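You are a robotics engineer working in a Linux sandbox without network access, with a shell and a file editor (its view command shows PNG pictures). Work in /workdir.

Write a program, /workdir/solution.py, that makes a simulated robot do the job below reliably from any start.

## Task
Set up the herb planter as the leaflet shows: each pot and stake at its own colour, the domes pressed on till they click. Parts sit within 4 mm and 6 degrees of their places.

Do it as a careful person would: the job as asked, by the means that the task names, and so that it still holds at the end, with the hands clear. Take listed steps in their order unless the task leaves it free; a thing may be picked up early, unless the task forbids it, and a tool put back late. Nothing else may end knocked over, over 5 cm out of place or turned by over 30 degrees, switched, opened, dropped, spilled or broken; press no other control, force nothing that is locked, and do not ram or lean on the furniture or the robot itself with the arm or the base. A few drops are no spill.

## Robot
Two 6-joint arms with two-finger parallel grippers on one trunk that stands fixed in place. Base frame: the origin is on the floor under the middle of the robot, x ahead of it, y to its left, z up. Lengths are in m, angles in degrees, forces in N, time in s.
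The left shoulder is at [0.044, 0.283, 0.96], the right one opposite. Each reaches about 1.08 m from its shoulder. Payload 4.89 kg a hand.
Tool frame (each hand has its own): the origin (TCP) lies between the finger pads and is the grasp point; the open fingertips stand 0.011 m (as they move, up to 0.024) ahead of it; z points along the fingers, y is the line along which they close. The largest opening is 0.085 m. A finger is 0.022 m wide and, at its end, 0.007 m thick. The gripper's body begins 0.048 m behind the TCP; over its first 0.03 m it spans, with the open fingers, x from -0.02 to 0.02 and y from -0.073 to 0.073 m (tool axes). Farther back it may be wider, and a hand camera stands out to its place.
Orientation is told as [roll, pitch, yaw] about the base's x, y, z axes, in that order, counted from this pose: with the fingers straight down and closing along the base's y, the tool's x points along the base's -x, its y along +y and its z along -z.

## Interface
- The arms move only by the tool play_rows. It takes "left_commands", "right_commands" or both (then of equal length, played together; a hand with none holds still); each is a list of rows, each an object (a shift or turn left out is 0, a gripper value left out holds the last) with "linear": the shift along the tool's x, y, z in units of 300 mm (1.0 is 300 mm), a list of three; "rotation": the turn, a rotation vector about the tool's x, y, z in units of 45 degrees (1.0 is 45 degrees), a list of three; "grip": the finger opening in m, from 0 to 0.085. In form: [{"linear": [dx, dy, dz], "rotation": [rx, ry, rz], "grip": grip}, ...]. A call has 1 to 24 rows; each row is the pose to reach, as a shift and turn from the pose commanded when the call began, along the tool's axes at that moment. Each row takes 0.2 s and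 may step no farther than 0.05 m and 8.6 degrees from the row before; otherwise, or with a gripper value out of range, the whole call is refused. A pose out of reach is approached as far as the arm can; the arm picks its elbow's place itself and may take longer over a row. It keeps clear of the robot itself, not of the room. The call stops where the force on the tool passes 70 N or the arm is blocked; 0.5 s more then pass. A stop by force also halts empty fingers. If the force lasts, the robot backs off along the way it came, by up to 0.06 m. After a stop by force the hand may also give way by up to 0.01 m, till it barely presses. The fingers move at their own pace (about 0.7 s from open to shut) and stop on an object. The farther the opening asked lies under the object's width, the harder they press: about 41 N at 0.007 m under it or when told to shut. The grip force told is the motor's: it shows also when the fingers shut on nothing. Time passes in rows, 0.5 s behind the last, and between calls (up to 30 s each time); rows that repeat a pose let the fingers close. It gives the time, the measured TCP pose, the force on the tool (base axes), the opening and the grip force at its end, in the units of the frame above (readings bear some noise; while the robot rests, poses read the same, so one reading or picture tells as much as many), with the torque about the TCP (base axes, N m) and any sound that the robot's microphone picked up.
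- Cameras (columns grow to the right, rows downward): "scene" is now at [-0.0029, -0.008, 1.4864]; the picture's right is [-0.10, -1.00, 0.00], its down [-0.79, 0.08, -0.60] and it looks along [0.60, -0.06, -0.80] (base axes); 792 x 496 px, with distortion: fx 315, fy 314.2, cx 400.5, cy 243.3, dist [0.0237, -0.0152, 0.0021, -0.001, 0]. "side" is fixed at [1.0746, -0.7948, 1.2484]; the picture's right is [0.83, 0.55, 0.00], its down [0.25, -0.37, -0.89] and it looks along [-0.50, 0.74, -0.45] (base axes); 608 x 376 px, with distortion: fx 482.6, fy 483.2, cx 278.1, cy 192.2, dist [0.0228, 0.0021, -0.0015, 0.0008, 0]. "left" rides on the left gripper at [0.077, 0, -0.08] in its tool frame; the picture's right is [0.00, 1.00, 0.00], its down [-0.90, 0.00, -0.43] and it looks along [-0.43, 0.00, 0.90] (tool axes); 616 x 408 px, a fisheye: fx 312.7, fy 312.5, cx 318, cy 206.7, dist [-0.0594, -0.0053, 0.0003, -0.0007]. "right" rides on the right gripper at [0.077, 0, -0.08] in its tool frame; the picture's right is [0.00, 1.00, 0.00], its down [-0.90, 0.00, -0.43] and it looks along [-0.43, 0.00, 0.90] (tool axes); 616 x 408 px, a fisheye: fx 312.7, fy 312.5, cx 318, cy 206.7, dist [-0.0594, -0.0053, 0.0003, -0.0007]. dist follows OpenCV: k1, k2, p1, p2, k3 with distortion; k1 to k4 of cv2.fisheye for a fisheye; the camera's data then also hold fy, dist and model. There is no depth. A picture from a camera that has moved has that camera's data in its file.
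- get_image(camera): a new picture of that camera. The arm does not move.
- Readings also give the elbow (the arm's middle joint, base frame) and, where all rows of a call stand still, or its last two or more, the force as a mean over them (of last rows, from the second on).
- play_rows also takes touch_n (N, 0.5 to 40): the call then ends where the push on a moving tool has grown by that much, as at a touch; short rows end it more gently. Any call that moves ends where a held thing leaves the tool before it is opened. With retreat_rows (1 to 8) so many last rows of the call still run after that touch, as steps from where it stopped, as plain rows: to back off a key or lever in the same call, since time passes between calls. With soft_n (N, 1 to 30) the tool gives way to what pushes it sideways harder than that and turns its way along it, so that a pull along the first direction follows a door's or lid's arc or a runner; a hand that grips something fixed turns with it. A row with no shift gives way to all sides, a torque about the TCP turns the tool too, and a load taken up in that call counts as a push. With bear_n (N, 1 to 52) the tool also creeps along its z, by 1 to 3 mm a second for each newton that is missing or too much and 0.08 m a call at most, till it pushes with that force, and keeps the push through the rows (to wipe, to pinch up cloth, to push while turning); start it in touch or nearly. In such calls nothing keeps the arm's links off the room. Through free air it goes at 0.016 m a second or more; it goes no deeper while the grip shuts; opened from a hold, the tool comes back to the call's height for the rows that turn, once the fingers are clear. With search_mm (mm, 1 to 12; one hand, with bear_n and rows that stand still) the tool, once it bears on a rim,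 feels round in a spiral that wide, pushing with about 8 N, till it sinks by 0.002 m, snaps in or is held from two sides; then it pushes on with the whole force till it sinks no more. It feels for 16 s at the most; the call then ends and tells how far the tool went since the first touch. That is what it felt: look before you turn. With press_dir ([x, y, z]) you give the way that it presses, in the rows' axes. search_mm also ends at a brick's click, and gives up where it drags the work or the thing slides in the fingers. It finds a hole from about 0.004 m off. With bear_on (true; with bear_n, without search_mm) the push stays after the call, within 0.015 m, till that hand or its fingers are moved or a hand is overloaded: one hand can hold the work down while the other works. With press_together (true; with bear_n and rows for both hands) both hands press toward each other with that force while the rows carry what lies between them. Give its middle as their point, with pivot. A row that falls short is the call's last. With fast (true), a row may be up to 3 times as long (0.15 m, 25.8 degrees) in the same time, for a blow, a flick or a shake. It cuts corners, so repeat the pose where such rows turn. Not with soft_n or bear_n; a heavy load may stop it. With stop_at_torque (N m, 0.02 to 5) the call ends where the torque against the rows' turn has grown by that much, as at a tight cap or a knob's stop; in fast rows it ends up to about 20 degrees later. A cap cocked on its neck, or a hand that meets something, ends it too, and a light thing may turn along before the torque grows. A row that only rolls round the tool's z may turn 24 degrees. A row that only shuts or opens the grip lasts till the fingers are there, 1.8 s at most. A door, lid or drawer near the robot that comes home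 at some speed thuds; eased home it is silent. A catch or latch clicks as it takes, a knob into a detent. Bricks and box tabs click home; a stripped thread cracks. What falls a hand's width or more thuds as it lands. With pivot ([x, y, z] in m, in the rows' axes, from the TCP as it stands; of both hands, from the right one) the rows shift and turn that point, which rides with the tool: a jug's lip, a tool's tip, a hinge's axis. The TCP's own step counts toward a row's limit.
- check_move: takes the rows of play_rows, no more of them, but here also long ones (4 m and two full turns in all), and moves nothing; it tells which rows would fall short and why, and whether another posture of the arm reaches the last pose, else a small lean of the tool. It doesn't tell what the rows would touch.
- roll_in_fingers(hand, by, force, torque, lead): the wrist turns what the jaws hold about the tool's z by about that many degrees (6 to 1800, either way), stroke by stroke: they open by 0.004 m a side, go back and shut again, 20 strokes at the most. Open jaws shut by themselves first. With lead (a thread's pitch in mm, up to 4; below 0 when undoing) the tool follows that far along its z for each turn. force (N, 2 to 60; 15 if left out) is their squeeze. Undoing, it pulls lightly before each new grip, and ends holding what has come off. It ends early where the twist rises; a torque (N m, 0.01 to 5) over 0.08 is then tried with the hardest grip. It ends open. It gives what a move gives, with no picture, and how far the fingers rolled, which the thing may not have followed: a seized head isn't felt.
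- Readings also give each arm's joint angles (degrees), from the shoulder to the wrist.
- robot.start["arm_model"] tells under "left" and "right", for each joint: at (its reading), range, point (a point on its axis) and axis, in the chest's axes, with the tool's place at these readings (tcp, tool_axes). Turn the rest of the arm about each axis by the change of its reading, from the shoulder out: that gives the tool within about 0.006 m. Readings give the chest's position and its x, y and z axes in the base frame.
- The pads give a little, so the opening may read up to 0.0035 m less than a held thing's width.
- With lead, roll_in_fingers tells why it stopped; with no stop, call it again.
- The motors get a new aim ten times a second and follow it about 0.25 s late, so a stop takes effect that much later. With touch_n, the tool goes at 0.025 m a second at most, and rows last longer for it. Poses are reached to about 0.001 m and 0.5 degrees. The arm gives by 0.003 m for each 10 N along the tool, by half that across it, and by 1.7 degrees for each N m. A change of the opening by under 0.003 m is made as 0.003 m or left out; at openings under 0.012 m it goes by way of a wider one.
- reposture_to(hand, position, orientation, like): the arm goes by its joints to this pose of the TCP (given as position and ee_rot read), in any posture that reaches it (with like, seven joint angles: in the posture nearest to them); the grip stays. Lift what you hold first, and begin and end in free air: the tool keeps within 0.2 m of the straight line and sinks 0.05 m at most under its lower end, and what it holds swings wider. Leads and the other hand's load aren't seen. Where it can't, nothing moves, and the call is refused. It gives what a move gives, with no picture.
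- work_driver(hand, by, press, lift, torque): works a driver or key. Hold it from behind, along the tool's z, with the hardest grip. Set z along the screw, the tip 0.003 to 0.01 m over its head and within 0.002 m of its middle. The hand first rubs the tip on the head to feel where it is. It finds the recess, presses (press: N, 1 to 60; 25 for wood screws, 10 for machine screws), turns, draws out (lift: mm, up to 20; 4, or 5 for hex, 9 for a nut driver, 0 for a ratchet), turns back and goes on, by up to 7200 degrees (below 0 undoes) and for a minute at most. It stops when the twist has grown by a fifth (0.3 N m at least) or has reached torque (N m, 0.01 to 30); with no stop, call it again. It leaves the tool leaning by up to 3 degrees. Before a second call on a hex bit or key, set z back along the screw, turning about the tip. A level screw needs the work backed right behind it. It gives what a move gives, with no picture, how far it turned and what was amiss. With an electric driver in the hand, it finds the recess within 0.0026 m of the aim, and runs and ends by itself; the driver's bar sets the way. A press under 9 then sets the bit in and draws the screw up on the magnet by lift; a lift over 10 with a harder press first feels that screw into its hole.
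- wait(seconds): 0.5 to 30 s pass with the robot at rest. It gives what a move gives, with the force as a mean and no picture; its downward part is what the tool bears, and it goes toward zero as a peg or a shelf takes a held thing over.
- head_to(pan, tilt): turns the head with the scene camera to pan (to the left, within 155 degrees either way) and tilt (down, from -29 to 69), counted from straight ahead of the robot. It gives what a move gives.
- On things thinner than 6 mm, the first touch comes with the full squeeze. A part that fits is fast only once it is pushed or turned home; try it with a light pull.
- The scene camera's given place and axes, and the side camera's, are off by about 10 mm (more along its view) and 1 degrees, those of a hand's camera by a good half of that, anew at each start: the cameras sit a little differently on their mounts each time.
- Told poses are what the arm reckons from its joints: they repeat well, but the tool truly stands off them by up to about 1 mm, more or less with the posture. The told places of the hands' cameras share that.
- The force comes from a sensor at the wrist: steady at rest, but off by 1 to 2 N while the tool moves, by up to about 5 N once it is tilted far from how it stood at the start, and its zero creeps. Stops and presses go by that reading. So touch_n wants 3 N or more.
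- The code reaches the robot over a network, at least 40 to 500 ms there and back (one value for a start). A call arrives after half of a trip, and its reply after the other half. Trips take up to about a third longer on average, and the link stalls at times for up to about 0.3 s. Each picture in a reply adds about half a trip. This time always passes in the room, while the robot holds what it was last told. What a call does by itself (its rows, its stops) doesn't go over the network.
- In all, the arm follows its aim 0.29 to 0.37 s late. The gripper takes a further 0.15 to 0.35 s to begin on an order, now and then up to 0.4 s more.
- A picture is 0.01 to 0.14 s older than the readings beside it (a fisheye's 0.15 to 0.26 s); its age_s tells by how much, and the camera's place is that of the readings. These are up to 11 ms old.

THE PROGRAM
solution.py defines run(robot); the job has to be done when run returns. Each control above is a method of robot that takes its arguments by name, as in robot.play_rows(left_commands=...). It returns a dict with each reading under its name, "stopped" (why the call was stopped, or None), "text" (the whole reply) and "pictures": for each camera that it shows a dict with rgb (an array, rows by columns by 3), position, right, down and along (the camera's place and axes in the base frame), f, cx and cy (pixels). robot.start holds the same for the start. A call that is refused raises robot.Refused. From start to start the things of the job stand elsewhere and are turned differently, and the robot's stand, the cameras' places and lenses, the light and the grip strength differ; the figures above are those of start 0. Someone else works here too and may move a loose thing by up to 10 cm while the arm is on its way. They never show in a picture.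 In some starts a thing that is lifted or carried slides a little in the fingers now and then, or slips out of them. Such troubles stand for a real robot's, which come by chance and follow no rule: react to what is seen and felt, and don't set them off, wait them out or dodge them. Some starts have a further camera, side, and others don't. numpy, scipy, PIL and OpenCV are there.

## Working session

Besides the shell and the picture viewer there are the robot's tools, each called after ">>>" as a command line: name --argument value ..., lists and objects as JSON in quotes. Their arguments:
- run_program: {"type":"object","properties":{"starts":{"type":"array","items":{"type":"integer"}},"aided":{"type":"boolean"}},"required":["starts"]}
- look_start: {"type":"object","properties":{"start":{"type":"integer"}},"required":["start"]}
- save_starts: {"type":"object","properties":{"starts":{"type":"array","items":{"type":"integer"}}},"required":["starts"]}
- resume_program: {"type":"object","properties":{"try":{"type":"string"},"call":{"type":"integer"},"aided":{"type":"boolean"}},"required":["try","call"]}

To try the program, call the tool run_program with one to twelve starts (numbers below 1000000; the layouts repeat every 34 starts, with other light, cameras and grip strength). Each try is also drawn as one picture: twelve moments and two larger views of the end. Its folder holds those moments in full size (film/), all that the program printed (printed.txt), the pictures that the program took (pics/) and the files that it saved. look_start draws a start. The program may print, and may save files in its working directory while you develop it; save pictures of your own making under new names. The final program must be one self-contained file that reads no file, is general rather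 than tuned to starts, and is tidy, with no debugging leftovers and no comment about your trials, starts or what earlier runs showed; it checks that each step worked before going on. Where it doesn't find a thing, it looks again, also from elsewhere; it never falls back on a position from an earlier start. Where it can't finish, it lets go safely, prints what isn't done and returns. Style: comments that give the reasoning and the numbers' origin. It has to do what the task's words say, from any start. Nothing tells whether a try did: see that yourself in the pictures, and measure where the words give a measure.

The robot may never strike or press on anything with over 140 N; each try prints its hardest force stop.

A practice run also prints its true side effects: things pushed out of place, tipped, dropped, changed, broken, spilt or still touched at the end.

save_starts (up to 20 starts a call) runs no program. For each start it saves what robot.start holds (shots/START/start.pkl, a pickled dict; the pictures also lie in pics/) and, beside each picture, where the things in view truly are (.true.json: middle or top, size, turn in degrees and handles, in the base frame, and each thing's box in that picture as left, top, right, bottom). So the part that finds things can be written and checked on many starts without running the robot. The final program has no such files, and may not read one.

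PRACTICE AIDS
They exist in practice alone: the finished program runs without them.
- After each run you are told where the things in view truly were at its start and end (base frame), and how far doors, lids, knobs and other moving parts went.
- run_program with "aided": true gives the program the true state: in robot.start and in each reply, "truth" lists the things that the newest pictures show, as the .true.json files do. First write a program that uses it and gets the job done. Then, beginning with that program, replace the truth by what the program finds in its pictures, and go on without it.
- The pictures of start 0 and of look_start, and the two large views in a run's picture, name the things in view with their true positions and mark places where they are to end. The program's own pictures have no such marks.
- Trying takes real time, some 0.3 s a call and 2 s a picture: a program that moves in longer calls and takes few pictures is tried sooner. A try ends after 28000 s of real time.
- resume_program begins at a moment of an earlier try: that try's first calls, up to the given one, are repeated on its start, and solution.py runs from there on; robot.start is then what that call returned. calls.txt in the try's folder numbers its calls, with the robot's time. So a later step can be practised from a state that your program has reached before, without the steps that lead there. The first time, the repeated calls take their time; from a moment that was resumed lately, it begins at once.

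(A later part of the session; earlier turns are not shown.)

```bash
cd /workdir; sed -n 270,420p src/e_job.py
```

```text
        """Brings what is known of the things round a place up to date."""
        def around(place):
            return place is None or norm((place - centre)[:2]) < half

        if (self.tank.pose is None or around(self.tank.centre)) and not self.find_planter(views, centre):
            return
        for part in self.parts[1:]:
            covered = part.cover and part.cover.placed
            if part.pose is not None and around(part.centre) and not covered:
                measure = self.check if part.sits(higher=12) else self.confirm
                measure(part, self.nearest(views, part.centre, 4))
                part.placed = part.placed and part.sits()
        for part in self.parts:
            if part.pose is None and around(part.last):
                self.hunt(part, views, centre, half)

    def confirm(self, part, views):
        """Measures a loose part anew, if enough of it shows."""
        fit = self.measure(part, views, part.pose, 0.7, 0.3)
        note("stock", part, fit)
        if fit.length > 25 and fit.share < SEEN:
            part.lose()
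        elif fit.length > 25 and norm((fit.pose - part.pose)[:3, 3]) > 3:
            self.accept(part, fit)

    def find_planter(self, views, centre):
        """Measures the tank anew or searches for it, and tells whether it is there.
        Whatever sits in it has gone along with it."""
        tank, was = self.tank, self.tank.pose
        inside = [(part, part.pose) for part in self.parts[1:] if part.placed]
        if was is not None:
            self.confirm(tank, self.nearest(views, tank.centre, 4))
        if tank.pose is None:
            for part, _ in inside:
                part.pose = None
            self.find(tank, views, centre, 380)
        tank.placed = tank.pose is not None
        for part, old in inside:
            moved = tank.placed and tank.pose is not was and part.base.pose is not None
            part.pose = part.goal if moved else old
        return tank.placed

    def look_round(self, point, distance=270):
        """Takes stock of a place from four sides."""
        centre = np.r_[point[:2], self.board]
        views = [view for yaw, lean in ((0, 28), (90, 28), (0, -28), (90, -28)) for view in
                 self.look_at(centre, distance, slant=apply(turn(Z, yaw) @ turn(Y, lean), Z))]
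        note("searching", self.tank, len(views))
        if views:
            self.take_stock(views, centre, 220)

    def search(self, part):
        """Looks for a part round where it was last, then all over the table."""
        if part.last is not None:
            self.look_round(part.last)
        if part.pose is None:
            self.take_stock(self.survey(), self.kit[:3, 3], 540)
            if part.pose is None:
                raise Trouble(f"the {part.name} isn't to be seen")
            place = part.centre
            part.lose()
            self.look_round(place)  # what shows from afar has to show from near by as well

    # -- handling a part

    def stopovers(self, part):
        """Free poses nearby in which a part can be set down for a new grip."""
        found = []
        for tilt in part.stands:
            rest = turn(X, tilt) @ shift(*-part.shape.centre)
            rest = raised(rest, self.board - part.shape.bottom(rest))
            yaws = [0] if tilt == 0 and part.twins is ROUND else range(0, 360, 30)
            spots = sorted(self.spots, key=lambda spot: norm(spot - part.centre[:2]))
            poses = (shift(*spot) @ turn(Z, yaw) @ rest for spot in spots for yaw in yaws)
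            poses = (T for T in poses if all(gap(part.shape, T, *o) > 9 for o in self.obstacles(part)))
            found += itertools.islice(poses, 72)
        return found

    def stages(self, part):
        """Lists of poses: the part's goal, then the stopovers one new grip from it, then two."""
        targets = [part.goal]
        yield targets
        stopovers = self.stopovers(part)
        for _ in range(2):
            ways = [(arm, grasp) for arm in self.arms for grasp in part.grasps
                    if self.reach(arm, part, grasp, targets, grasp.width + 7)[0] < np.inf]
            targets = [T for T in stopovers if any(
                self.reach(arm, part, grasp, [T], grasp.width + 16)[0] < 25 for arm, grasp in ways)]
            yield targets

    def reach(self, arm, part, grasp, poses, opening):
        """The best tool pose, leaning by under 60 degrees, for a grasp at any of a part's poses."""
        tools = np.array([T @ twin @ grasp.tool for T in poses for twin in part.twins]).reshape(-1, 4, 4)
        leans = angle(tools[:, :3, 2], -Z)
        return self.choose(arm, tools[leans < 60], 0.05 * leans[leans < 60], opening, part)

    def plan(self, part):
        """The arm and grasp that serve both where the part lies and where it has to go."""
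        for stage, targets in enumerate(self.stages(part)):
            for _ in range(8):
                best = Plan(np.inf, *[None] * 5)
                for grasp, arm in itertools.product(part.grasps, self.arms):
                    cost = grasp.cost + 3 * (arm is not self.active)
                    if cost < best.cost:
                        more, pick = self.reach(arm, part, grasp, [part.pose], grasp.width + 16)
                        cost += more
                    if cost < best.cost:
                        more, place = self.reach(arm, part, grasp, targets, grasp.width + 7)
                        if cost + more < best.cost:
                            best = Plan(cost + more, arm, grasp, pick, place, stage == 0)
                if best.arm is None:
                    break
                self.use(best.arm)
                note("plan", part, *best)
                if best.arm.can(best.pick, best.place):
                    return best
                best.arm.barred.append(best.place if best.arm.can(best.pick) else best.pick)
        if part.strayed and part.tries > 1:  # its fellows, which may have been in the way, are gone
            self.drag(part)
        raise Trouble(f"no grasp reaches the {part.name}")

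    def approach(self, part):
        """Brings the open hand just over the part and measures it once more from there."""
        for _ in range(4):
            plan = self.plan(part)
            arm, grip, expected = plan.arm, inv(part.pose) @ plan.pick, part.centre
            self.travel(arm, plan.pick @ shift(z=-60), settle=3, grip=plan.grasp.width + 16)
            view = arm.look()
            fit = self.measure(part, [view], part.pose, 0.4)
            note("hover", part, fit)
            if fit.share < SURE:
                self.mistaken.append((part.shape, part.centre))
                part.lose()
                raise Trouble(f"the {part.name} isn't where it was seen")
            if norm(apply(fit.pose, part.shape.centre) - expected) > 5:
                part.views = []  # it has been moved since they were taken
            fit = self.measure(part, [view, *part.views[:4]], fit.pose, 0.3)
            note("hover2", part, fit)
            part.pose, part.views = fit.pose, fit.views
            pick = part.pose @ grip
            if norm(part.centre - expected) < 4 and angle(pick[:3, 2], plan.pick[:3, 2]) < 5:
                return plan._replace(pick=pick)
        raise Trouble(f"the {part.name} doesn't keep still")

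    def fetch(self, part):
        """Takes the part and lifts it."""
        _, arm, grasp, pick, _, _ = plan = self.approach(part)
        arm.go(pick @ shift(z=-40))
        if arm.feel(pick, 6) > 3:
            arm.barred.append(pick)
            arm.release(grasp.width + 16)
```

```bash
cd /workdir; cat src/d_arm.py; cat src/z_dev.py
```

```text
# ------------------------------------------------------------------------------------ moving

class Trouble(Exception):
    """A step didn't work out, and may be tried again."""


class Lost(Exception):
    """Trying again is of no use."""


def raised(T, by):
    return shift(z=by) @ T


class Arm:
    """One arm with its gripper and camera."""

    def __init__(self, robot, side):
        self.robot, self.side = robot, side
        self.mount = np.eye(4)
        self.heard_snap = False
        self.barred = []  # tool poses that turned out to be blocked
        self.read(robot.start)
        model = robot.start["arm_model"][side]
        used = [0, 1, 3, 4, 5, 6]  # the model's third joint is a dummy
        chest = pose(np.multiply(robot.start["chest position"], 1000),
                     np.transpose(robot.start["chest axes"]))
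        self.zero, self.limits = np.array(model["at"])[used], np.array(model["range"])[used]
        self.pivots = apply(chest, np.multiply(model["point"], 1000)[used])
        self.axes = unit(np.array(model["axis"])[used] @ chest[:3, :3].T)
        self.rest = chest @ pose(np.multiply(model["tcp"], 1000), np.transpose(model["tool_axes"]))

    def read(self, reply):
        side = self.side
        axes = Rotation.from_euler("xyz", reply[side + "_ee_rot"], degrees=True).as_matrix()
        self.tool = pose(np.multiply(reply[side + "_position"], 1000), axes) @ DOWN
        self.opening = 1000 * reply[side + "_opening"]
        self.force = np.array(reply[side + "_contact_force"])
        self.joints = np.delete(reply[side + "_joint angles"], 2)
        self.heard_snap |= any(line.startswith("heard") and "snap" in line
                               for line in reply["text"].splitlines())

    def forward(self, joints):
        """For rows of joint angles: the tool's poses, and the joints' places and axes."""
        T = np.tile(np.eye(4), (len(joints), 1, 1))
        places, axes = [], []
        for pivot, axis, change in zip(self.pivots, self.axes, (joints - self.zero).T):
            places.append(T[:, :3, :3] @ pivot + T[:, :3, 3])
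            axes.append(T[:, :3, :3] @ axis)
            link = np.tile(np.eye(4), (len(joints), 1, 1))
            link[:, :3, :3] = Rotation.from_rotvec(np.outer(change, axis), degrees=True).as_matrix()
            link[:, :3, 3] = pivot - link[:, :3, :3] @ pivot
            T = T @ link
        return T @ self.rest, np.stack(places, 1), np.stack(axes, 1)

    def solve(self, poses):
        """Joint angles for tool poses, elbow up and hand down, and which of them are usable."""
        poses = np.array(poses)
        out = poses[:, :2, 3] - self.pivots[0, :2]
        q = np.tile([0.0, 10, 90, 100, 90, 0], (len(poses), 1))
        # The arms are mirror images; each hand stands some 14 degrees inside its arm's plane.
        way = np.sign(self.axes[0, 2])
        q[:, 0] = way * np.degrees(np.arctan2(out[:, 1], out[:, 0])) - 14
        q[:, 5] = q[:, 0] - way * np.degrees(np.arctan2(-poses[:, 0, 1], poses[:, 1, 1]))
        for _ in range(20):
            T, places, axes = self.forward(q)
            twist = Rotation.from_matrix(poses[:, :3, :3] @ T[:, :3, :3].transpose(0, 2, 1))
            # 300 mm, the hand's length, makes turns comparable with shifts.
            error = np.c_[poses[:, :3, 3] - T[:, :3, 3], 300 * twist.as_rotvec()]
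            J = np.concatenate([np.cross(axes, T[:, None, :3, 3] - places), 300 * axes], 2)
            change = np.linalg.solve(J @ J.transpose(0, 2, 1) + 100 * np.eye(6), J @ error[..., None])
            q += np.degrees(change[..., 0]).clip(-25, 25)
            q[:, 2] = q[:, 2].clip(*self.limits[2])
        q[:, 5] = (q[:, 5] + 180) % 360 - 180
        usable = ((q > self.limits[:, 0] + 6) & (q < self.limits[:, 1] - 6)).all(1)
        return q, usable & (norm(error, axis=1) < 1) & (abs(q[:, 4] - 90) < 60)

    def strain(self, poses):
        """What speaks against these tool poses: infinite out of reach, else little where the
        elbow is neither stretched nor folded and the wrist is near the middle of its roll."""
        poses = np.array(poses)
        q, usable = self.solve(poses)
        cost = 0.2 * (abs(q[:, 2] - 85) - 40).clip(0) + 0.02 * abs(q[:, 5])
        cost += 0.6 * (-q[:, 1] - 12).clip(0)  # no camera sees where an elbow swings back to
        # The other arm parks at 45 degrees; hand and wrist stay 400 mm before its plane.
        other = self.pivots[0] * (1, -1, 1)
        for points in (poses[:, :3, 3], poses[:, :3, 3] - 240 * poses[:, :3, 2]):
            usable &= (points - other) @ unit(X + Y * np.sign(self.pivots[0, 1])) > 400
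        for T in self.barred:
            apart = norm((poses - T)[:, :3, 3], axis=1) / 60 + norm((poses - T)[:, :3, :3], axis=(1, 2))
            cost += np.where(apart < 0.15, np.inf, 20 * (1 - apart).clip(0))
        return np.where(usable, cost, np.inf)

    def links(self, tool):
        """Points along the forearm and the wrist; their housings reach 65 mm from these."""
        places = self.forward(self.solve([tool])[0])[1][0]
        return np.concatenate([np.linspace(a, b, 8) for a, b in zip(places[2:], places[3:])])

    def route(self, start, goal, pace):
        """Poses on the straight way between two, pace mm or a quarter as many degrees apart.
        The tool turns as it would with the joints moving evenly, so that the wrist never runs
        into the end of its roll."""
        q = self.solve([start, goal])[0]
        rough = self.forward(np.linspace(*q, 13))[0]
        turned = max(norm(rotvec(inv(a) @ b)) for a, b in zip(rough, rough[1:])) * 12
        n = int(max(norm((goal - start)[:3, 3]), 4.4 * turned) / pace) + 2
        poses = self.forward(np.linspace(*q, n))[0]
        poses[:, :3, 3] = np.linspace(start[:3, 3], goal[:3, 3], n)
        return [start, *poses[1:-1], goal]

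    def rows(self, poses, grip=None):
        fingers = {} if grip is None else {"grip": float(np.clip(grip, 0, 85)) / 1000}
        rows, spin = [], np.zeros(3)
        for T in inv(self.tool) @ np.array(poses):
            # Past half a turn the rotation vector has to grow on instead of flipping over.
            spin = min(rotvec(T), rotvec(T) - 360 * unit(rotvec(T)), key=lambda r: norm(r - spin))
            rows.append({"linear": (T[:3, 3] / 300).tolist(), "rotation": (spin / 45).tolist(), **fingers})
        return {self.side + "_commands": rows}

    def can(self, *goals):
        """Asks the robot whether the arm gets to one or two poses in turn, each from above."""
        poses = []
        for start, goal in zip((self.tool, *goals), goals):
            poses += [*self.route(raised(start, 60), raised(goal, 60), 200), goal]
        try:
            return "fall short" not in self.robot.check_move(**self.rows(poses))["text"]
        except self.robot.Refused:
            return False

    def play(self, poses, grip=None, **options):
        """Plays tool poses as rows. Gives why it stopped early, or None."""
        for first in range(0, len(poses), 24):
            try:
                reply = self.robot.play_rows(**self.rows(poses[first:first + 24], grip), **options)
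            except self.robot.Refused as refusal:
                return str(refusal)
            self.read(reply)
            if reply["stopped"] or "out of reach" in reply["text"]:
                return reply["stopped"] or "out of reach"
        return None

    def move(self, *waypoints, pace=40, settle=0, **options):
        """Goes straight from pose to pose, pace mm and at most 7.5 degrees a row."""
        poses, last = [], self.tool
        for T in waypoints:
            leg = inv(last) @ T
            six = np.r_[leg[:3, 3], rotvec(leg)]
            n = int(max(norm(six[:3]) / pace, norm(six[3:]) / 7.5)) + 1
            poses += [last @ step(six * k / n) for k in range(1, n + 1)]
            last = T
        return self.play(poses + [last] * settle, **options)

    def go(self, *waypoints, **options):
        """A move through free air. If it is blocked, the hand goes back the way it came."""
        def apart(T):
            return norm((T - self.tool)[:3, 3]) + 2 * norm(rotvec(inv(T) @ self.tool))

        way = [self.tool, *waypoints]
        why = self.move(*waypoints, **options)
        if why and "left the tool" in why:
            raise Trouble("the part slipped out of the fingers")
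        if why or apart(way[-1]) > 15:
            self.barred.append(way[-1])
            self.move(*way[max(0, np.argmin([apart(T) for T in way]) - 1)::-1], pace=20)
            raise Trouble(f"the {self.side} arm was held up")

    def feel(self, goal, force=4):
        """Moves gently till it touches (3 mm rows; 4 N is just over the sensor's drift).
        Gives how far it stayed short of the goal."""
        self.move(goal, pace=3, touch_n=force)
        return norm((self.tool - goal)[:3, 3])

    def grip(self, opening):
        self.play([self.tool], grip=opening)

    def holds(self, grasp):
        # The pads give by up to 3.5 mm; empty fingers shut to the opening asked.
        return max(grasp.width - 4, grasp.squeeze + 1) < self.opening < grasp.width + 3

    def release(self, opening):
        """Opens just so far and draws the fingers straight back."""
        self.grip(opening)
        self.move(self.tool @ shift(z=-60), pace=15, settle=3)

    def look(self):
        picture = self.robot.get_image(camera=self.side)["pictures"][self.side]
        return View(picture, self, self.opening)




# ---- development hooks
import pickle, time, traceback
np.set_printoptions(suppress=True, precision=1, linewidth=200, floatmode='fixed')
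DEV = dict(log=open('log.txt', 'w'), shots=[], events=[], truth={}, t=0, calls=0, job=None, K=None)
NAMES = {'green': 'basil', 'yellow': 'dill', 'purple': 'thyme', 'red': 'cress'}
def _log(*a):
    print(f"[{DEV['calls']} {DEV['t']:.0f}s p{len(DEV['shots'])-1}]", *a, file=DEV['log'], flush=True)
def _true(part, T):
    n = part.name.split()
    key = 'clear dome' if n[0] == 'dome' else {'deck': 'pot deck', 'gauge': 'water gauge', 'mast': 'lamp mast', 'lamp': 'grow lamp', 'tank': 'none'}.get(n[0]) or NAMES[n[0]] + (' seedling pot' if n[1] == 'pot' else ' stake')
    c = apply(T, {'pot': (0, 0, 35), 'deck': (0, 0, 4)}.get(n[-1] if n[0] != 'dome' else '', part.shape.centre))
    m = [x for x in DEV['truth'] if x['name'] == key]
    if not m: return ''
    x = min(m, key=lambda x: norm(np.multiply(x['centre'], 1e3) - c))
    return f"ERR{DEV['K'][:3, :3].T @ (c - np.multiply(x['centre'], 1e3))} t{x['tilt']} y{x['yaw'] - heading(DEV['K']):.0f}"
def _uv(T):
    L = inv(DEV['K']) @ T
    return f"{L[:3, 3]} t{angle(L[:3, 2], Z):.1f} y{heading(L):.1f}"
def _tool(T):
    L = inv(DEV['K']) @ T
    return f"{L[:3, 3]} r{rotvec(L @ inv(DOWN)).round()}"
def note(what, part, *a):
    if DEV['K'] is None:
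        DEV['K'] = shift(z=-DEV['job'].deck.pose[2, 3]) @ level(DEV['job'].deck.pose)
    ev = dict(what=what, part=part.name, shot=len(DEV['shots']) - 1, call=DEV['calls'], poses={p.name: p.pose for p in DEV['job'].parts}, board=DEV['job'].board, K=DEV['K'])
    if a and isinstance(a[0], Fit):
        f = a[0]; ev.update(pose=f.pose, guess=f.guess, share=f.share, length=f.length, views=[getattr(v, 'index', -1) for v in f.views], support=f.support)
        more = ''
        if what == 'held':
            e = inv(a[1].tool) @ f.pose @ inv(a[2]); more = f"slide{e[:3, 3]}{rotvec(e)} s{a[3]:.2f}/{a[4]:.2f} high {a[5] if a[5] is None else round(a[5], 1)}"; ev.update(tool=a[1].tool, held=a[2], high=a[5])
        if what == 'check': more = f"off{a[1][:3, 3]}{rotvec(a[1])} s{a[2]:.2f}/{a[3]:.2f}"
        if what == 'base': e = inv(part.pose) @ f.pose; more = f"d{e[:3, 3]}{rotvec(e)}"
        if what == 'candidate': more = f"score {a[1]:.2f}"
        if what == 'calibrated': m = DEV['job'].active.mount; more = f"{m[:3, 3]}{rotvec(m)}"
        _log(what, part.name, _uv(f.pose), f"q{f.quality:.2f} sh{f.share:.2f} L{f.length:.0f}", (f.support * 100).astype(int), more, _true(part, f.pose))
    elif what == 'plan':
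        _log(what, part.name, f"cost {a[0]:.1f}", a[1].side, _tool(a[3]), '->', _tool(a[4]), '' if a[5] else 'STOPOVER')
    elif what in ('peck', 'push'):
        _log(what, part.name, a[0], a[1], 'F', a[2].force, f'op {a[2].opening:.1f}', 'SNAP' * a[2].heard_snap)
    elif what in ('gripped', 'pressed'):
        _log(what, part.name, _tool(a[0].tool), 'F', a[0].force, f'op {a[0].opening:.1f}', 'SNAP' * a[0].heard_snap, *a[1:])
    else:
        _log(what, part.name, *a)
    DEV['events'].append(ev)
_print = print
def print(*a, **k):
    _print(*a, **k)
    if not k: _log('PRINT', *a)
def _moves(truth):
    old = DEV.setdefault('old', {x['name'] + str(x['centre']): x for x in DEV['truth0']})
    job = DEV['job']; busy = DEV.get('busy', '')
    for x in truth:
        same = [k for k, o in old.items() if o['name'] == x['name']]
        d = [1e3 * norm(np.subtract(old[k]['centre'], x['centre'])) for k in same]
        if d and min(d) < 4: continue
        now = [str(y['centre']) for y in truth]
        cand = [(e, k) for e, k in zip(d, same) if str(old[k]['centre']) not in now]
        c = apply(inv(DEV['K']), np.multiply(x['centre'], 1e3)).round()
        if cand and (x['name'] != 'clear dome' or len(same) == 4):
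            e, k = min(cand); o = old.pop(k)
            _log('MOVED', x['name'], apply(inv(DEV['K']), np.multiply(o['centre'], 1e3)).round(), '->', c, f"t{x['tilt']} y{x['yaw'] - heading(DEV['K']):.0f}")
        old[x['name'] + str(x['centre'])] = x
class _Robot:
    def __init__(s, r): s.r, s.start = r, r.start
    def __getattr__(s, n):
        f = getattr(s.r, n)
        if n == 'Refused': return f
        def call(**k):
            r = f(**k); DEV['calls'] += 1; DEV['t'] = r.get('time_s', DEV['t'])
            if r.get('truth'):
                DEV['truth'] = r['truth']
                if n == 'get_image' and DEV['K'] is not None: _moves(r['truth'])
            if n == 'check_move' and 'fall short' in r['text']: _log('CHECK', r['text'][:300])
            if n == 'play_rows':
                extra = [l for l in r['text'].split('\n') if not l.startswith(('time_s', 'left_', 'right_', 'chest', 'head', 'left joints', 'right joints')) and 'changed by as much' not in l]
                if extra: _log('TEXT', extra)
            if n == 'get_image':
                p = dict(r['pictures'][k['camera']]); name = f"s{len(DEV['shots']):03d}.png"; cv2.imwrite(name, p.pop('rgb')[..., ::-1])
                DEV['shots'].append(dict(pic=p, file=name, camera=k['camera'], truth=r.get('truth')))
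            return r
        return call
_look = Arm.look
def look(s):
    v = _look(s); v.index = len(DEV['shots']) - 1; DEV['shots'][-1].update(call=DEV['calls'], opening=s.opening, tool=s.tool, mount=s.mount); return v
Arm.look = look
_init = Job.__init__
def init(s, r): DEV['job'] = s; _init(s, r); DEV['arms'] = list(s.arms)
Job.__init__ = init
_run = run
def run(robot):
    t = time.time(); DEV['truth0'] = robot.start.get('truth') or []
    try: _run(_Robot(robot))
    except Exception: print(traceback.format_exc())
    for _ in range(1 if DEV['truth0'] else 0):
        r = robot.get_image(camera='scene'); _log('END', [(x['name'], apply(inv(DEV['K']), np.multiply(x['centre'], 1e3)).round().astype(int).tolist(), x['tilt']) for x in r['truth']])
    pickle.dump(dict(shots=DEV['shots'], events=DEV['events'], mounts={a.side: a.mount for a in DEV['arms']}, start={k: v for k, v in robot.start.items() if k != 'pictures'}), open('dev.pkl', 'wb'))
    _print(f"real {time.time() - t:.0f}s cpu {time.process_time():.0f}s shots {len(DEV['shots'])}")
```

```bash
cd /workdir; cat src/b_parts.py; cat mkresume.py; tail -30 solution.py | cut -c1-300
```

```text
# ----------------------------------------------------------------------------------- the kit

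def chroma(*rgb):
    return unit(np.array(rgb, float) - np.mean(rgb))


LIGHT = unit(np.ones(3))
TONE = {"green": chroma(50, 140, 45), "yellow": chroma(225, 180, 35),
        "purple": chroma(110, 55, 160), "red": chroma(200, 45, 40),
        "blue": chroma(45, 110, 175), "orange": chroma(225, 110, 45)}

# Deck frame: the middle of its top, x along the rings, y away from the stakes' slots.
RING_X = {"green": -108, "yellow": -45, "purple": 45, "red": 108}
RING_Y, SLOT_Y, GAUGE_XY = 8, -33, (141, -28)
DECK = Shape(
    box((-155, 155), (-45, 45), (-10, 0), tone=-LIGHT),
    box((-6, 6), (-18, 26), (0, 18)),
    mark(circle(7.5, *GAUGE_XY, sides=16), -LIGHT),
    *[mark(oblong(11, 3.6, x, SLOT_Y), -LIGHT) for x in RING_X.values()],
    *[mark(circle(r, x, RING_Y), sign * TONE[colour])
      for colour, x in RING_X.items() for r, sign in ((30.5, 1), (23, -1))])

# Tank frame: the middle of its rim, y toward the mast's socket.
SOCKET_Y = 64.3
TANK = Shape(
    *[box((-159, 159), (47 * s, 50 * s), (-65, 0), tone=LIGHT) for s in (-1, 1)],
    *[box((156 * s, 159 * s), (-47, 47), (-65, 0), tone=LIGHT) for s in (-1, 1)],
    box((-17.25, 17.25), (50, SOCKET_Y + 14.25), (-65, 4), tone=LIGHT),
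    mark(oblong(22.8, 14.8, 0, SOCKET_Y, 4), -LIGHT))
# The leaflet leans behind the kit; the hands keep out of this wedge (tank frame).
LEAFLET = Shape(*[Solid([(x + dx, y, z) for dx in (0, 48) for y, z in ((235, -70), (350, 230), (400, -70))])
                  for x in range(-240, 240, 48)])

# The parts lie on the kit's board, which is so thick, or close beside it (tank frame).
BOARD = 11
AREA = box((-375, 530), (-240, 300), (-90, 100))
# Upright stakes and the gauge stand in holders, which hide their lowest 30 mm.
HOLDER = Shape(box((-13, 13), (-13, 13), (-1, 29.5)))


# The other parts' frames: the middle of the foot, z up as the part stands in the planter.
def pot_shape(tone):
    seedling = lathe([(15, 52), (15, 70)], sides=12)
    return Shape(lathe([(17, 0), (22.5, 36)], tone=tone), lathe([(26, 36), (26, 40)], tone=tone),
                 lathe([(22, 40), (22, 52.8)], tone=tone), mark(circle(19.5, z=53), -tone),
                 more=seedling)


def stake_shape(tone):
    stem = np.r_[oblong(2.5, 3), oblong(10, 3, z=7.5), oblong(10, 3, z=30)]
    return Shape(Solid(stem, tone), box((-15, 15), (-1.5, 1.5), (30, 56), tone=tone))


DOME = Shape(lathe([(25.5, 0), (25.6, 31), (24.7, 36.5), (21.3, 40.3), (15, 42)]),
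             lathe([(6.8, 41), (6.8, 46.9)], sides=12), mark(circle(7, z=47), LIGHT))
GAUGE = Shape(lathe([(7, 0), (7, 89)], sides=20, tone=TONE["blue"]),
              lathe([(9.5, 55), (9.5, 59)], sides=20, tone=TONE["blue"]))
MAST = Shape(box((-11, 11), (-7, 7), (0, 200)))
LAMP = Shape(box((-17, 17), (-13, 13), (0, 34), tone=TONE["orange"]),
             box((-14, 14), (-38, -13), (0, 12), tone=TONE["orange"]),
             box((-135, 135), (-74.7, -36.7), (0, 12), tone=TONE["orange"]))


# ------------------------------------------------------------------------------- the gripper

def fingertip(opening):
    """How far the tips stand ahead of the TCP: 11 mm open, 24 mm shut, on 57.5 mm links."""
    return np.sqrt(57.5 ** 2 - (opening / 2 - 5.5) ** 2) - 33


@functools.lru_cache(None)
def gripper(opening):
    """The gripper's shape in the tool frame: its body, fingers and links."""
    pad, tip, span = opening / 2, fingertip(opening), min(73, 64 + opening / 7)
    solids = [box((-20, 20), (-span, span), (-90, -48))]
    finger = [(0, 0), (7, 0), (13.5, 8), (13.5, 38), (0, 38)]  # (off the pad, behind the tip)
    link = [(0, 36), (14, 24), (32, 40), (span - pad, tip + 48), (12 - pad, tip + 48)]
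    for side in (-1, 1):
        for outline, half in ((finger, 11), (link, 19)):
            solids.append(Solid([(x, side * (pad + y), tip - z)
                                 for x in (-half, half) for y, z in outline]))
    return Shape(*solids)


@functools.lru_cache(None)
def hand(opening):
    """The gripper with the wrist and the camera's bracket behind it."""
    return Shape(*gripper(opening).solids, lathe([(40, -200), (40, -85)], sides=12),
                 box((-55, 98), (-25, 25), (-125, -82)))


# ------------------------------------------------------------------------------- the parts

Grasp = collections.namedtuple("Grasp", "tool width squeeze cost")


def grasps(point, width, closings, leans, below=None, bite=9, give=85, cost=0):
    """Tool poses in a part's frame, aimed at a point. They close along the part's y turned by a
    closing, to give mm under the width. The fingers (22 mm wide) reach bite mm past the point,
    or else so far that their lowest corner is so many mm below it."""
    found = []
    for lean, closing in itertools.product(leans, closings):
        sin, cos = abs(np.sin(np.radians(lean))), np.cos(np.radians(lean))
        past = bite if below is None else (below - 11 * sin) / cos
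        tool = (shift(*point) @ turn(Z, closing) @ turn(Y, lean) @ DOWN
                @ shift(z=past - fingertip(width)))
        found.append(Grasp(tool, width, max(0, width - give), cost + 0.2 * abs(lean)))
    return found


@dataclasses.dataclass(eq=False)
class Part:
    name: str
    shape: Shape
    cue: str                 # what it stands out by in a picture
    rest: np.ndarray         # how it lies in the kit, from the board's top
    cuts: tuple              # heights over the board at which its outline is plain
    tilt: float              # how far it may lean from that
    base: "Part" = None      # what it goes into
    seat: np.ndarray = None  # its place in the base's frame
    depth: float = 0         # its way from the first possible touch to the seat
    hover: float = 0         # a height over the seat from which its foot and the hole both show
    play: tuple = ()         # how far off along x and y it still finds the hole
    wobble: float = 0        # how far it may lean in its seat
    grasps: list = ()
    twins: tuple = (np.eye(4),)  # the turns that leave it looking the same
    stands: tuple = ()       # turns about its x at which it can be set down for a new grip
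    holder: bool = False     # whether it comes standing in a holder
    step: int = 0            # its step in the leaflet
    cover: "Part" = None     # what hides it in the end
    pose: np.ndarray = None  # None while it is held or missing
    last: np.ndarray = None  # where it was last known to be
    views: list = ()         # the views that show it at that pose
    strayed: bool = False    # whether it may lie any way round
    clicked: bool = False
    placed: bool = False
    tries: int = 0

    @property
    def centre(self):
        return apply(self.pose, self.shape.centre)

    @property
    def goal(self):
        return self.base.pose @ self.seat

    @property
    def twin(self):
        """The turn that makes its pose most like its goal, and leaves it looking the same."""
        return min(self.twins, key=lambda T: norm(rotvec(inv(self.goal) @ self.pose @ T)))

    @property
    def home(self):
        return self.goal @ inv(self.twin)

    def sits(self, higher=0):
        """Whether it is in its hole, as high and as straight as the task allows (4 mm, 6 degrees).
        The hole keeps it closer sideways than that can be measured."""
        if self.pose is None or self.base is None or self.base.pose is None:
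            return False
        error = inv(self.goal) @ self.pose @ self.twin
        return norm(error[:2, 3]) < 6 and -6 < error[2, 3] < 4 + higher and norm(rotvec(error)) < 6 + higher

    @property
    def lift(self):
        """How far it has to rise before it is free to go sideways."""
        return 36 if self.holder else 12

    def lose(self):
        if self.pose is not None:
            self.last = self.centre
        self.pose, self.placed = None, False


ROUND = tuple(turn(Z, a) for a in range(0, 360, 10))
BAR = tuple(end @ turn(Z, a) for end in (np.eye(4), shift(z=200) @ turn(X, 180)) for a in (0, 180))


def make_parts():
    """The tank, then the parts in the order of the leaflet.

    Each has its usual grasps first. Those at 45 degrees and more are for a part that lies on
    its side: taken so, it stands upright with the hand leaning as far the other way. Pots,
    domes and stakes are light plastic and get a mild grip, 3 mm under their width.
    """
    flat, over = np.eye(4), (45, -45, 90, -90, 135, -135, 180)
    tank = Part("tank", TANK, "light", shift(z=65), (63,), 0)
    deck = Part("deck", DECK, "dark", shift(z=18), (16,), 0.2, tank, shift(z=1), 9, 25, (1, 2), 0.1,
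                grasps((0, 2, 10), 12, (90, 270), range(-30, 31, 15), 7))
    pots = [Part(f"{colour} pot", pot_shape(TONE[colour]), colour, flat, (39,), 3,
                 deck, shift(x, RING_Y, -36), 36, 50, (1, 1), 0.5,
                 grasps((0, 0, 47), 44, (0,), (0, -15, 15), 5.5, give=3)
                 + grasps((0, 0, 38), 52, (0,), over, give=3), ROUND, (0, 76))
            for colour, x in RING_X.items()]
    # A dome has to pass over the seedling, 30 mm above the pot's flange.
    domes = [Part(f"dome for the {colour} pot", DOME, "light", flat, (45,), 10,
                  deck, shift(x, RING_Y, 4.5), 12, 43, (1, 1), 1,
                  grasps((0, 0, 26), 50, (0,), range(-45, 46, 15), 11, give=3)
                  + grasps((0, 0, 18), 50, (0,), over, give=3), ROUND, (0, 90))
             for colour, x in RING_X.items()]
    for pot, dome in zip(pots, domes):
        pot.cover = dome
    # Held by their edges, the stakes leave the fingers room beside the domes. In a leaning
    # hand they tip a little at each touch. A lying one is pinched with the fingers' corners.
    by_edges = (grasps((0, 0, 47), 30, (90, 270), (0,), 8, give=3)
                + grasps((0, 0, 47), 30, (90, 270), (-15, 15, -30, 30), 8, give=3, cost=10))
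    for below, cost in ((2.2, 12), (1, 22), (0, 32)):
        by_edges += grasps((0, 0, 37), 30, (90, 270), (-45, 45), below, give=3, cost=cost)
    by_edges += grasps((0, 0, 43), 30, (90, 270), (-90, 90), bite=1.5, give=3)
    stakes = [Part(f"{colour} stake", stake_shape(TONE[colour]), colour, flat, (40, 50), 1,
                   deck, shift(x, SLOT_Y, -30), 30, 42, (3, 0.35), 1.5,
                   by_edges, stands=(-90,), holder=True)
              for colour, x in RING_X.items()]
    gauge = Part("gauge", GAUGE, "blue", flat, (40, 86), 1,
                 deck, shift(*GAUGE_XY, -55), 55, 67, (0.45, 0.45), 1,
                 grasps((0, 0, 82), 14, (0,), range(-30, 31, 15), 8)
                 + grasps((0, 0, 74), 14, (0,), (-45, 45), 6, cost=5)
                 + grasps((0, 0, 40), 14, (0,), (90,), bite=6), ROUND, (90,), holder=True)
    # On its rests the mast lies 8 mm over the board, which lets the fingers reach deeper.
    mast = Part("mast", MAST, "dark", shift(z=15) @ turn(X, 90), (8, 22), 0.3,
                tank, shift(0, SOCKET_Y, -35), 39, 60, (0.4, 0.4), 1,
                grasps((0, 0, 135), 22, (90,), (-45,), 11.5)
                + grasps((0, 0, 135), 22, (90,), (-45,), 6, cost=8)
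                + grasps((0, 0, 135), 14, (0,), (-45,), 9, cost=8)
                + grasps((0, 0, 100), 22, (90,), (90,), bite=6), BAR, (90,))
    # Closing across the bar, the flat pads carry the lamp's overhang.
    lamp = Part("lamp", LAMP, "orange", flat, (10,), 0.5, mast, shift(z=169), 31, 80, (0.4, 0.4), 2,
                grasps((0, 0, 25), 26, (0, 180), range(-30, 31, 15), 11)
                + grasps((0, 0, 22), 34, (90, 270), range(-30, 31, 15), 12, cost=8)
                + grasps((0, 0, 20), 34, (90, 270), over, cost=8), stands=(0, 90))
    lamp.grasps = [g for g in lamp.grasps if gap(gripper(g.width + 16), g.tool, LAMP, flat) > 1]
    steps = [[tank], [deck], pots, domes, stakes, [gauge], [mast], [lamp]]
    for number, parts in enumerate(steps):
        for part in parts:
            part.step = number
    return sum(steps, [])


# solution.py that takes up a logged run at the last event at or before a call; extra code may follow
import sys,pickle,base64,subprocess,numpy as np
run,call=sys.argv[1],int(sys.argv[2]); extra=sys.argv[3] if len(sys.argv)>3 else 'pass'
d=pickle.load(open(f'runs/{run}/dev.pkl','rb')); E=d['events']
first=[e for e in E if e['what']=='plan'][0]; ev=[e for e in E if e['call']<=call][-1]
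st=dict(start=d['start'],mounts=d['mounts'],first=first['poses'],poses=ev['poses'],board=ev['board'],K=ev['K'],part=ev['part'])
st['start'].pop('truth',None)
subprocess.run('./mkdev.sh')
open('solution.py','a').write(f'''
import base64
ST = pickle.loads(base64.b64decode({base64.b64encode(pickle.dumps(st))!r}))
_run2 = run
def lay_out(s):
    DEV['K'] = ST['K']; s.board = ST['board']; s.kit = ST['first']['tank']; P = {{p.name: p for p in s.parts}}
    for a in s.arms: a.mount = ST['mounts'][a.side]
    s.active = min(s.arms, key=lambda a: a.tool[2, 3])
    for p in s.parts:
        T = ST['first'][p.name]
        if T is not None and p.holder: s.holders.append(T)
        if T is not None and 0 in p.stands and abs(T[2, 3] - s.board) < 3: s.spots.append(apply(T, p.shape.centre)[:2])
        p.pose = ST['poses'][p.name]; p.placed = p.clicked = p is s.tank or p.sits()
        if p.pose is None: p.last = apply(T, p.shape.centre)
    part = P[ST['part']]
    {extra}
Job.lay_out = lay_out
def run(robot):
    class R:
        start = dict(ST['start'], **{{k: v for k, v in robot.start.items()}})
        def __getattr__(s, n): return getattr(robot, n)
    _run2(R())
''')
def run(robot):
    t = time.time(); DEV['truth0'] = robot.start.get('truth') or []
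    try: _run(_Robot(robot))
    except Exception: print(traceback.format_exc())
    for _ in range(1 if DEV['truth0'] else 0):
        r = robot.get_image(camera='scene'); _log('END', [(x['name'], apply(inv(DEV['K']), np.multiply(x['centre'], 1e3)).round().astype(int).tolist(), x['tilt']) for x in r['truth']])
    pickle.dump(dict(shots=DEV['shots'], events=DEV['events'], mounts={a.side: a.mount for a in DEV['arms']}, start={k: v for k, v in robot.start.items() if k != 'pictures'}), open('dev.pkl', 'wb'))
    _print(f"real {time.time() - t:.0f}s cpu {time.process_time():.0f}s shots {len(DEV['shots'])}")

import base64
ST = pickle.loads(base64.b64decode(b'gASVsB4AAAAAAAB9lCiMBXN0YXJ0lH2UKIwHc3RvcHBlZJROjAR0ZXh0lFjRAgAAdGltZV9zOiAwLjAKbGVmdF9wb3NpdGlvbjogWzAuNTI3MywgMC4xODc4LCAxLjA4NThdCmxlZnRfZWVfcm90OiBbMC4wLCAwLjEsIC0wLjFdCmxlZnRfY29udGFjdF9mb3JjZTogWzAuMCwgMC4wLCAwLjBdCmxlZnRfd3Jpc3RfdG9ycXVlOiBbMC4wLCAwLjAsIDA
_run2 = run
def lay_out(s):
    DEV['K'] = ST['K']; s.board = ST['board']; s.kit = ST['first']['tank']; P = {p.name: p for p in s.parts}
    for a in s.arms: a.mount = ST['mounts'][a.side]
    s.active = min(s.arms, key=lambda a: a.tool[2, 3])
    for p in s.parts:
        T = ST['first'][p.name]
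        if T is not None and p.holder: s.holders.append(T)
        if T is not None and 0 in p.stands and abs(T[2, 3] - s.board) < 3: s.spots.append(apply(T, p.shape.centre)[:2])
        p.pose = ST['poses'][p.name]; p.placed = p.clicked = p is s.tank or p.sits()
        if p.pose is None: p.last = apply(T, p.shape.centre)
    part = P[ST['part']]
    part.strayed = True; part.tries = 2; [setattr(p, 'tries', 6) for p in s.parts if p.step == part.step and p is not part]; s.parts[4:] = [p for p in s.parts[4:]]; [setattr(p, 'tries', 13) for p in s.parts if p.step > part.step]
Job.lay_out = lay_out
def run(robot):
    class R:
        start = dict(ST['start'], **{k: v for k, v in robot.start.items()})
        def __getattr__(s, n): return getattr(robot, n)
    _run2(R())
```

>>> resume_program --try "024_start21" --call 160 --aided true

```text
start 21: the program ran to its end; ended at 1533 s after 483 calls; force stops 0; side effects: garden pot1 on the floor; picture: runs/025_start21/film.png
truly, at the start (base frame, m): pot deck middle [0.575, -0.125, 0.773], turned -45.0 degrees; basil seedling pot middle [0.476, 0.09, 0.786], turned -45.0 degrees; basil stake middle [0.577, 0.245, 0.779], turned -45.0 degrees; dill seedling pot middle [0.354, 0.085, 0.786], turned -45.0 degrees; dill stake middle [0.509, 0.177, 0.779], turned -45.0 degrees; thyme seedling pot middle [0.417, 0.148, 0.786], turned -45.0 degrees; thyme stake middle [0.611, 0.278, 0.779], turned -45.0 degrees; cress seedling pot middle [0.412, 0.026, 0.786], turned -45.0 degrees; cress stake middle [0.543, 0.211, 0.779], turned -45.0 degrees; water gauge middle [0.861, -0.154, 0.795], turned -45.0 degrees; lamp mast middle [0.947, -0.17, 0.766], turned -45.0 degrees; grow lamp middle [0.779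, 0.079, 0.768], turned -45.0 degrees; clear dome middle [0.79, -0.224, 0.774], turned -45.0 degrees; clear dome middle [0.776, -0.419, 0.769], turned 28.0 degrees; clear dome middle [0.867, -0.311, 0.774], turned -25.0 degrees; clear dome middle [0.711, -0.301, 0.774], turned 28.0 degrees
truly, at the end (base frame, m): pot deck middle [0.669, -0.032, 0.821], turned -45.0 degrees; basil seedling pot middle [0.598, 0.051, 0.816], turned -51.0 degrees; basil stake middle [0.577, 0.245, 0.779], turned -45.0 degrees; dill seedling pot middle [0.594, -0.468, 0.025], turned 64.0 degrees; dill stake middle [0.509, 0.177, 0.779], turned -45.0 degrees; thyme seedling pot middle [0.707, -0.058, 0.816], turned -102.0 degrees; thyme stake middle [0.611, 0.278, 0.779], turned -45.0 degrees; cress seedling pot middle [0.751, -0.103, 0.816], turned -90.0 degrees; cress stake middle [0.543, 0.211, 0.779], turned -45.0 degrees; water gauge middle [0.861, -0.154, 0.795], turned -45.0 degrees; lamp mast middle [0.947, -0.17, 0.766], turned -45.0 degrees; grow lamp middle [0.779, 0.079, 0.768], turned -45.0 degrees; clear dome middle [0.79, -0.224, 0.774], turned -45.0 degrees; clear dome middle [0.776, -0.419, 0.769], turned 28.0 degrees; clear dome middle [0.867, -0.311, 0.774], turned -25.0 degrees; clear dome middle [0.711, -0.301, 0.774], turned 28.0 degrees
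no grasp reaches the yellow pot
the yellow pot isn't to be seen
the yellow pot isn't to be seen
the yellow pot isn't to be seen
the yellow pot isn't to be seen
the yellow pot isn't to be seen
the yellow pot isn't to be seen
the yellow pot isn't to be seen
the yellow pot isn't to be seen
the yellow pot isn't to be seen
giving up on the yellow pot
Not done: yellow pot, dome for the green pot, dome for the yellow pot, dome for the purple pot, dome for the red pot, green stake, yellow stake, purple stake, red stake, gauge, mast, lamp
real 2532s cpu 492s shots 154
```

```bash
cd /workdir; grep -v candidate runs/025_start21/log.txt | head -40 | cut -c1-260; cat /tmp/a.txt /tmp/b.txt
```

```text
[3 364s p-1] drag yellow pot True [-0.9 -0.5  0.0] [404.2  78.4 777.1] [ 0.4 -1.0  0.6]
[4 370s p-1] TEXT ['heard: thud, thud']
[6 373s p-1] PRINT no grasp reaches the yellow pot
[6 373s p-1] trouble yellow pot
[9 378s p-1] MOVED dill seedling pot [-266.0  -35.0  776.0] -> [ 258.0 -227.0   25.0] t76 y109
[18 395s p3] searching tank 4
[18 395s p3] stock purple pot [-304.3   81.5  751.3] t0.8 y47.0 q0.60 sh0.58 L240 [69 61 57 46]  ERR[-0.1  0.5  0.3] t0 y0
[18 395s p3] stock red pot [-221.7   -8.0  751.3] t0.8 y44.5 q0.72 sh0.71 L267 [78 73 69 63]  ERR[-0.1  0.2  0.3] t0 y0
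[18 395s p3] stock yellow stake [-259.3  168.3  749.9] t0.2 y0.5 q0.73 sh0.63 L19 [72 72]  ERR[ 0.7  1.0 -1.1] t0 y0
[30 429s p7] searching tank 4
[30 429s p7] stock purple pot [-304.3   81.7  751.2] t0.8 y47.1 q0.59 sh0.57 L238 [68 61 56 43]  ERR[-0.2  0.6  0.2] t0 y0
[30 429s p7] stock red pot [-221.5   -7.9  751.1] t0.8 y44.7 q0.68 sh0.68 L267 [73 67 66 65]  ERR[0.1 0.3 0.1] t0 y0
[30 429s p7] stock yellow stake [-259.2  168.8  749.4] t0.2 y-0.4 q0.71 sh0.61 L19 [71 70]  ERR[ 0.7  1.4 -1.6] t0 y0
[54 466s p15] stock tank [  0.9 133.2 815.7] t0.0 y0.2 q0.58 sh0.52 L559 [65 63 48 55]  
[54 466s p15] check deck [  0.5 133.5 817.0] t0.2 y0.1 q0.69 sh0.75 L1099 [60 68 83 71] off[-0.0 -0.0  0.3][-0.2  0.0 -0.1] s0.75/0.75 ERR[-0.5 -0.0 -0.0] t0 y0
[54 466s p15] check green pot [-107.8  141.1  781.4] t0.4 y0.1 q0.60 sh0.61 L131 [64 57 61 46] off[-0.3 -0.2  0.4][-0.1  0.1  0.0] s0.61/0.64 ERR[ 0.1 -0.3  0.4] t0 y-6
[54 466s p15] stock purple pot [-304.4   81.7  751.0] t0.4 y46.6 q0.58 sh0.56 L158 [70 58 54 46]  ERR[-0.3  0.4  0.0] t0 y0
[54 466s p15] stock red pot [-220.9   -8.0  751.0] t0.5 y44.2 q0.69 sh0.67 L114 [68 68]  ERR[ 0.0  0.2 -0.0] t0 y0
[54 466s p15] stock dome for the green pot [346.9 -59.8 745.1] t14.7 y43.4 q0.57 sh0.52 L105 [62 55 57 41]  ERR[ 0.3 -0.5 -1.2] t14 y73
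[54 466s p15] stock dome for the yellow pot [222.6  83.7 750.5] t0.1 y47.0 q0.44 sh0.37 L136 [40 56 39 29]  ERR[ 0.1 -0.4 -0.0] t0 y0
[54 466s p15] stock dome for the purple pot [220.6 -26.1 750.2] t0.4 y45.2 q0.45 sh0.38 L127 [56 40 51 29]  ERR[-0.8 -0.0 -0.3] t0 y73
[54 466s p15] stock dome for the red pot [338.5  77.0 749.7] t1.0 y44.6 q0.41 sh0.34 L151 [46 45 31 35]  ERR[ 0.3 -0.3 -0.8] t0 y20
[54 466s p15] stock green stake [-259.8  263.3  751.2] t0.3 y0.0 q0.57 sh0.53 L39 [67 57 50 50]  ERR[ 0.6 -0.2  0.2] t0 y0
[54 466s p15] stock yellow stake [-259.7  167.5  750.6] t0.3 y-0.4 q0.73 sh0.68 L40 [71 72 78 71]  ERR[ 0.3  0.1 -0.4] t0 y0
[54 466s p15] stock purple stake [-259.9  311.3  751.3] t0.1 y0.5 q0.59 sh0.55 L38 [62 57 60 56]  ERR[-0.1  0.5  0.3] t0 y0
[54 466s p15] stock red stake [-259.6  215.2  751.2] t0.2 y0.5 q0.75 sh0.69 L40 [78 71 78 69]  ERR[ 0.5 -0.2  0.2] t0 y0
[54 466s p15] stock gauge [222.6 183.7 750.2] t0.3 y45.5 q0.66 sh0.63 L74 [66 70 64 61]  ERR[-0.5 -0.3 -0.3] t0 y0
[54 466s p15] stock mast [294.7 133.3 766.7] t90.2 y179.9 q0.58 sh0.57 L222 [42 76 44 70]  ERR[-0.1 -0.3  0.4] t90 y0
[54 466s p15] stock lamp [  0.1 320.9 752.7] t2.2 y0.2 q0.60 sh0.60 L323 [60 59 63 58]  ERR[ 0.4 -0.4  0.5] t0 y0
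[54 466s p15] PRINT the yellow pot isn't to be seen
[54 466s p15] trouble yellow pot
[66 515s p19] searching tank 4
[66 515s p19] stock purple pot [-304.3   81.5  751.2] t1.0 y46.1 q0.61 sh0.59 L238 [69 62 57 50]  ERR[-0.2  0.5  0.2] t0 y0
[66 515s p19] stock red pot [-221.6   -8.1  751.1] t0.7 y44.5 q0.72 sh0.71 L268 [77 73 69 65]  ERR[-0.0  0.1  0.1] t0 y0
[66 515s p19] stock yellow stake [-259.2  168.2  749.8] t0.2 y1.3 q0.75 sh0.65 L19 [75 74]  ERR[ 0.8  0.8 -1.2] t0 y0
[78 550s p23] searching tank 4
[78 550s p23] stock purple pot [-304.3   81.5  751.3] t0.8 y47.0 q0.60 sh0.58 L238 [69 60 57 48]  ERR[-0.1  0.5  0.3] t0 y0
[78 550s p23] stock red pot [-221.6   -8.1  751.2] t0.8 y44.7 q0.72 sh0.71 L265 [76 74 68 65]  ERR[-0.0  0.1  0.2] t0 y0
[78 550s p23] stock yellow stake [-259.2  168.0  750.0] t0.1 y1.6 q0.76 sh0.65 L19 [76 74]  ERR[ 0.7  0.7 -1.0] t0 y0
[102 589s p31] stock tank [  0.9 133.2 815.7] t0.0 y0.2 q0.59 sh0.53 L560 [63 65 48 61]  
0 red pot 45s sF ssF sF ssF sF sF
0 red stake 138s F F osF bbF sF sF
0 gauge 177s F F bsF bsF bsF F
0 mast 36s sF F sF F sF sF
9 red pot 19s sF sF sF sF sF sF
9 red stake 260s obbbbb(90;-52,81) sF bsF sF sF oF
9 gauge 84s F sF F F bsF bF
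9 mast 80s sF bbF F F bosF X(90;23,103)
9 lamp 491s bbbbbb(90;77,155) F bF bbbbbb(180;-72,131) bbbbbb(90;3,152) obbbbb(90;84,104)
```

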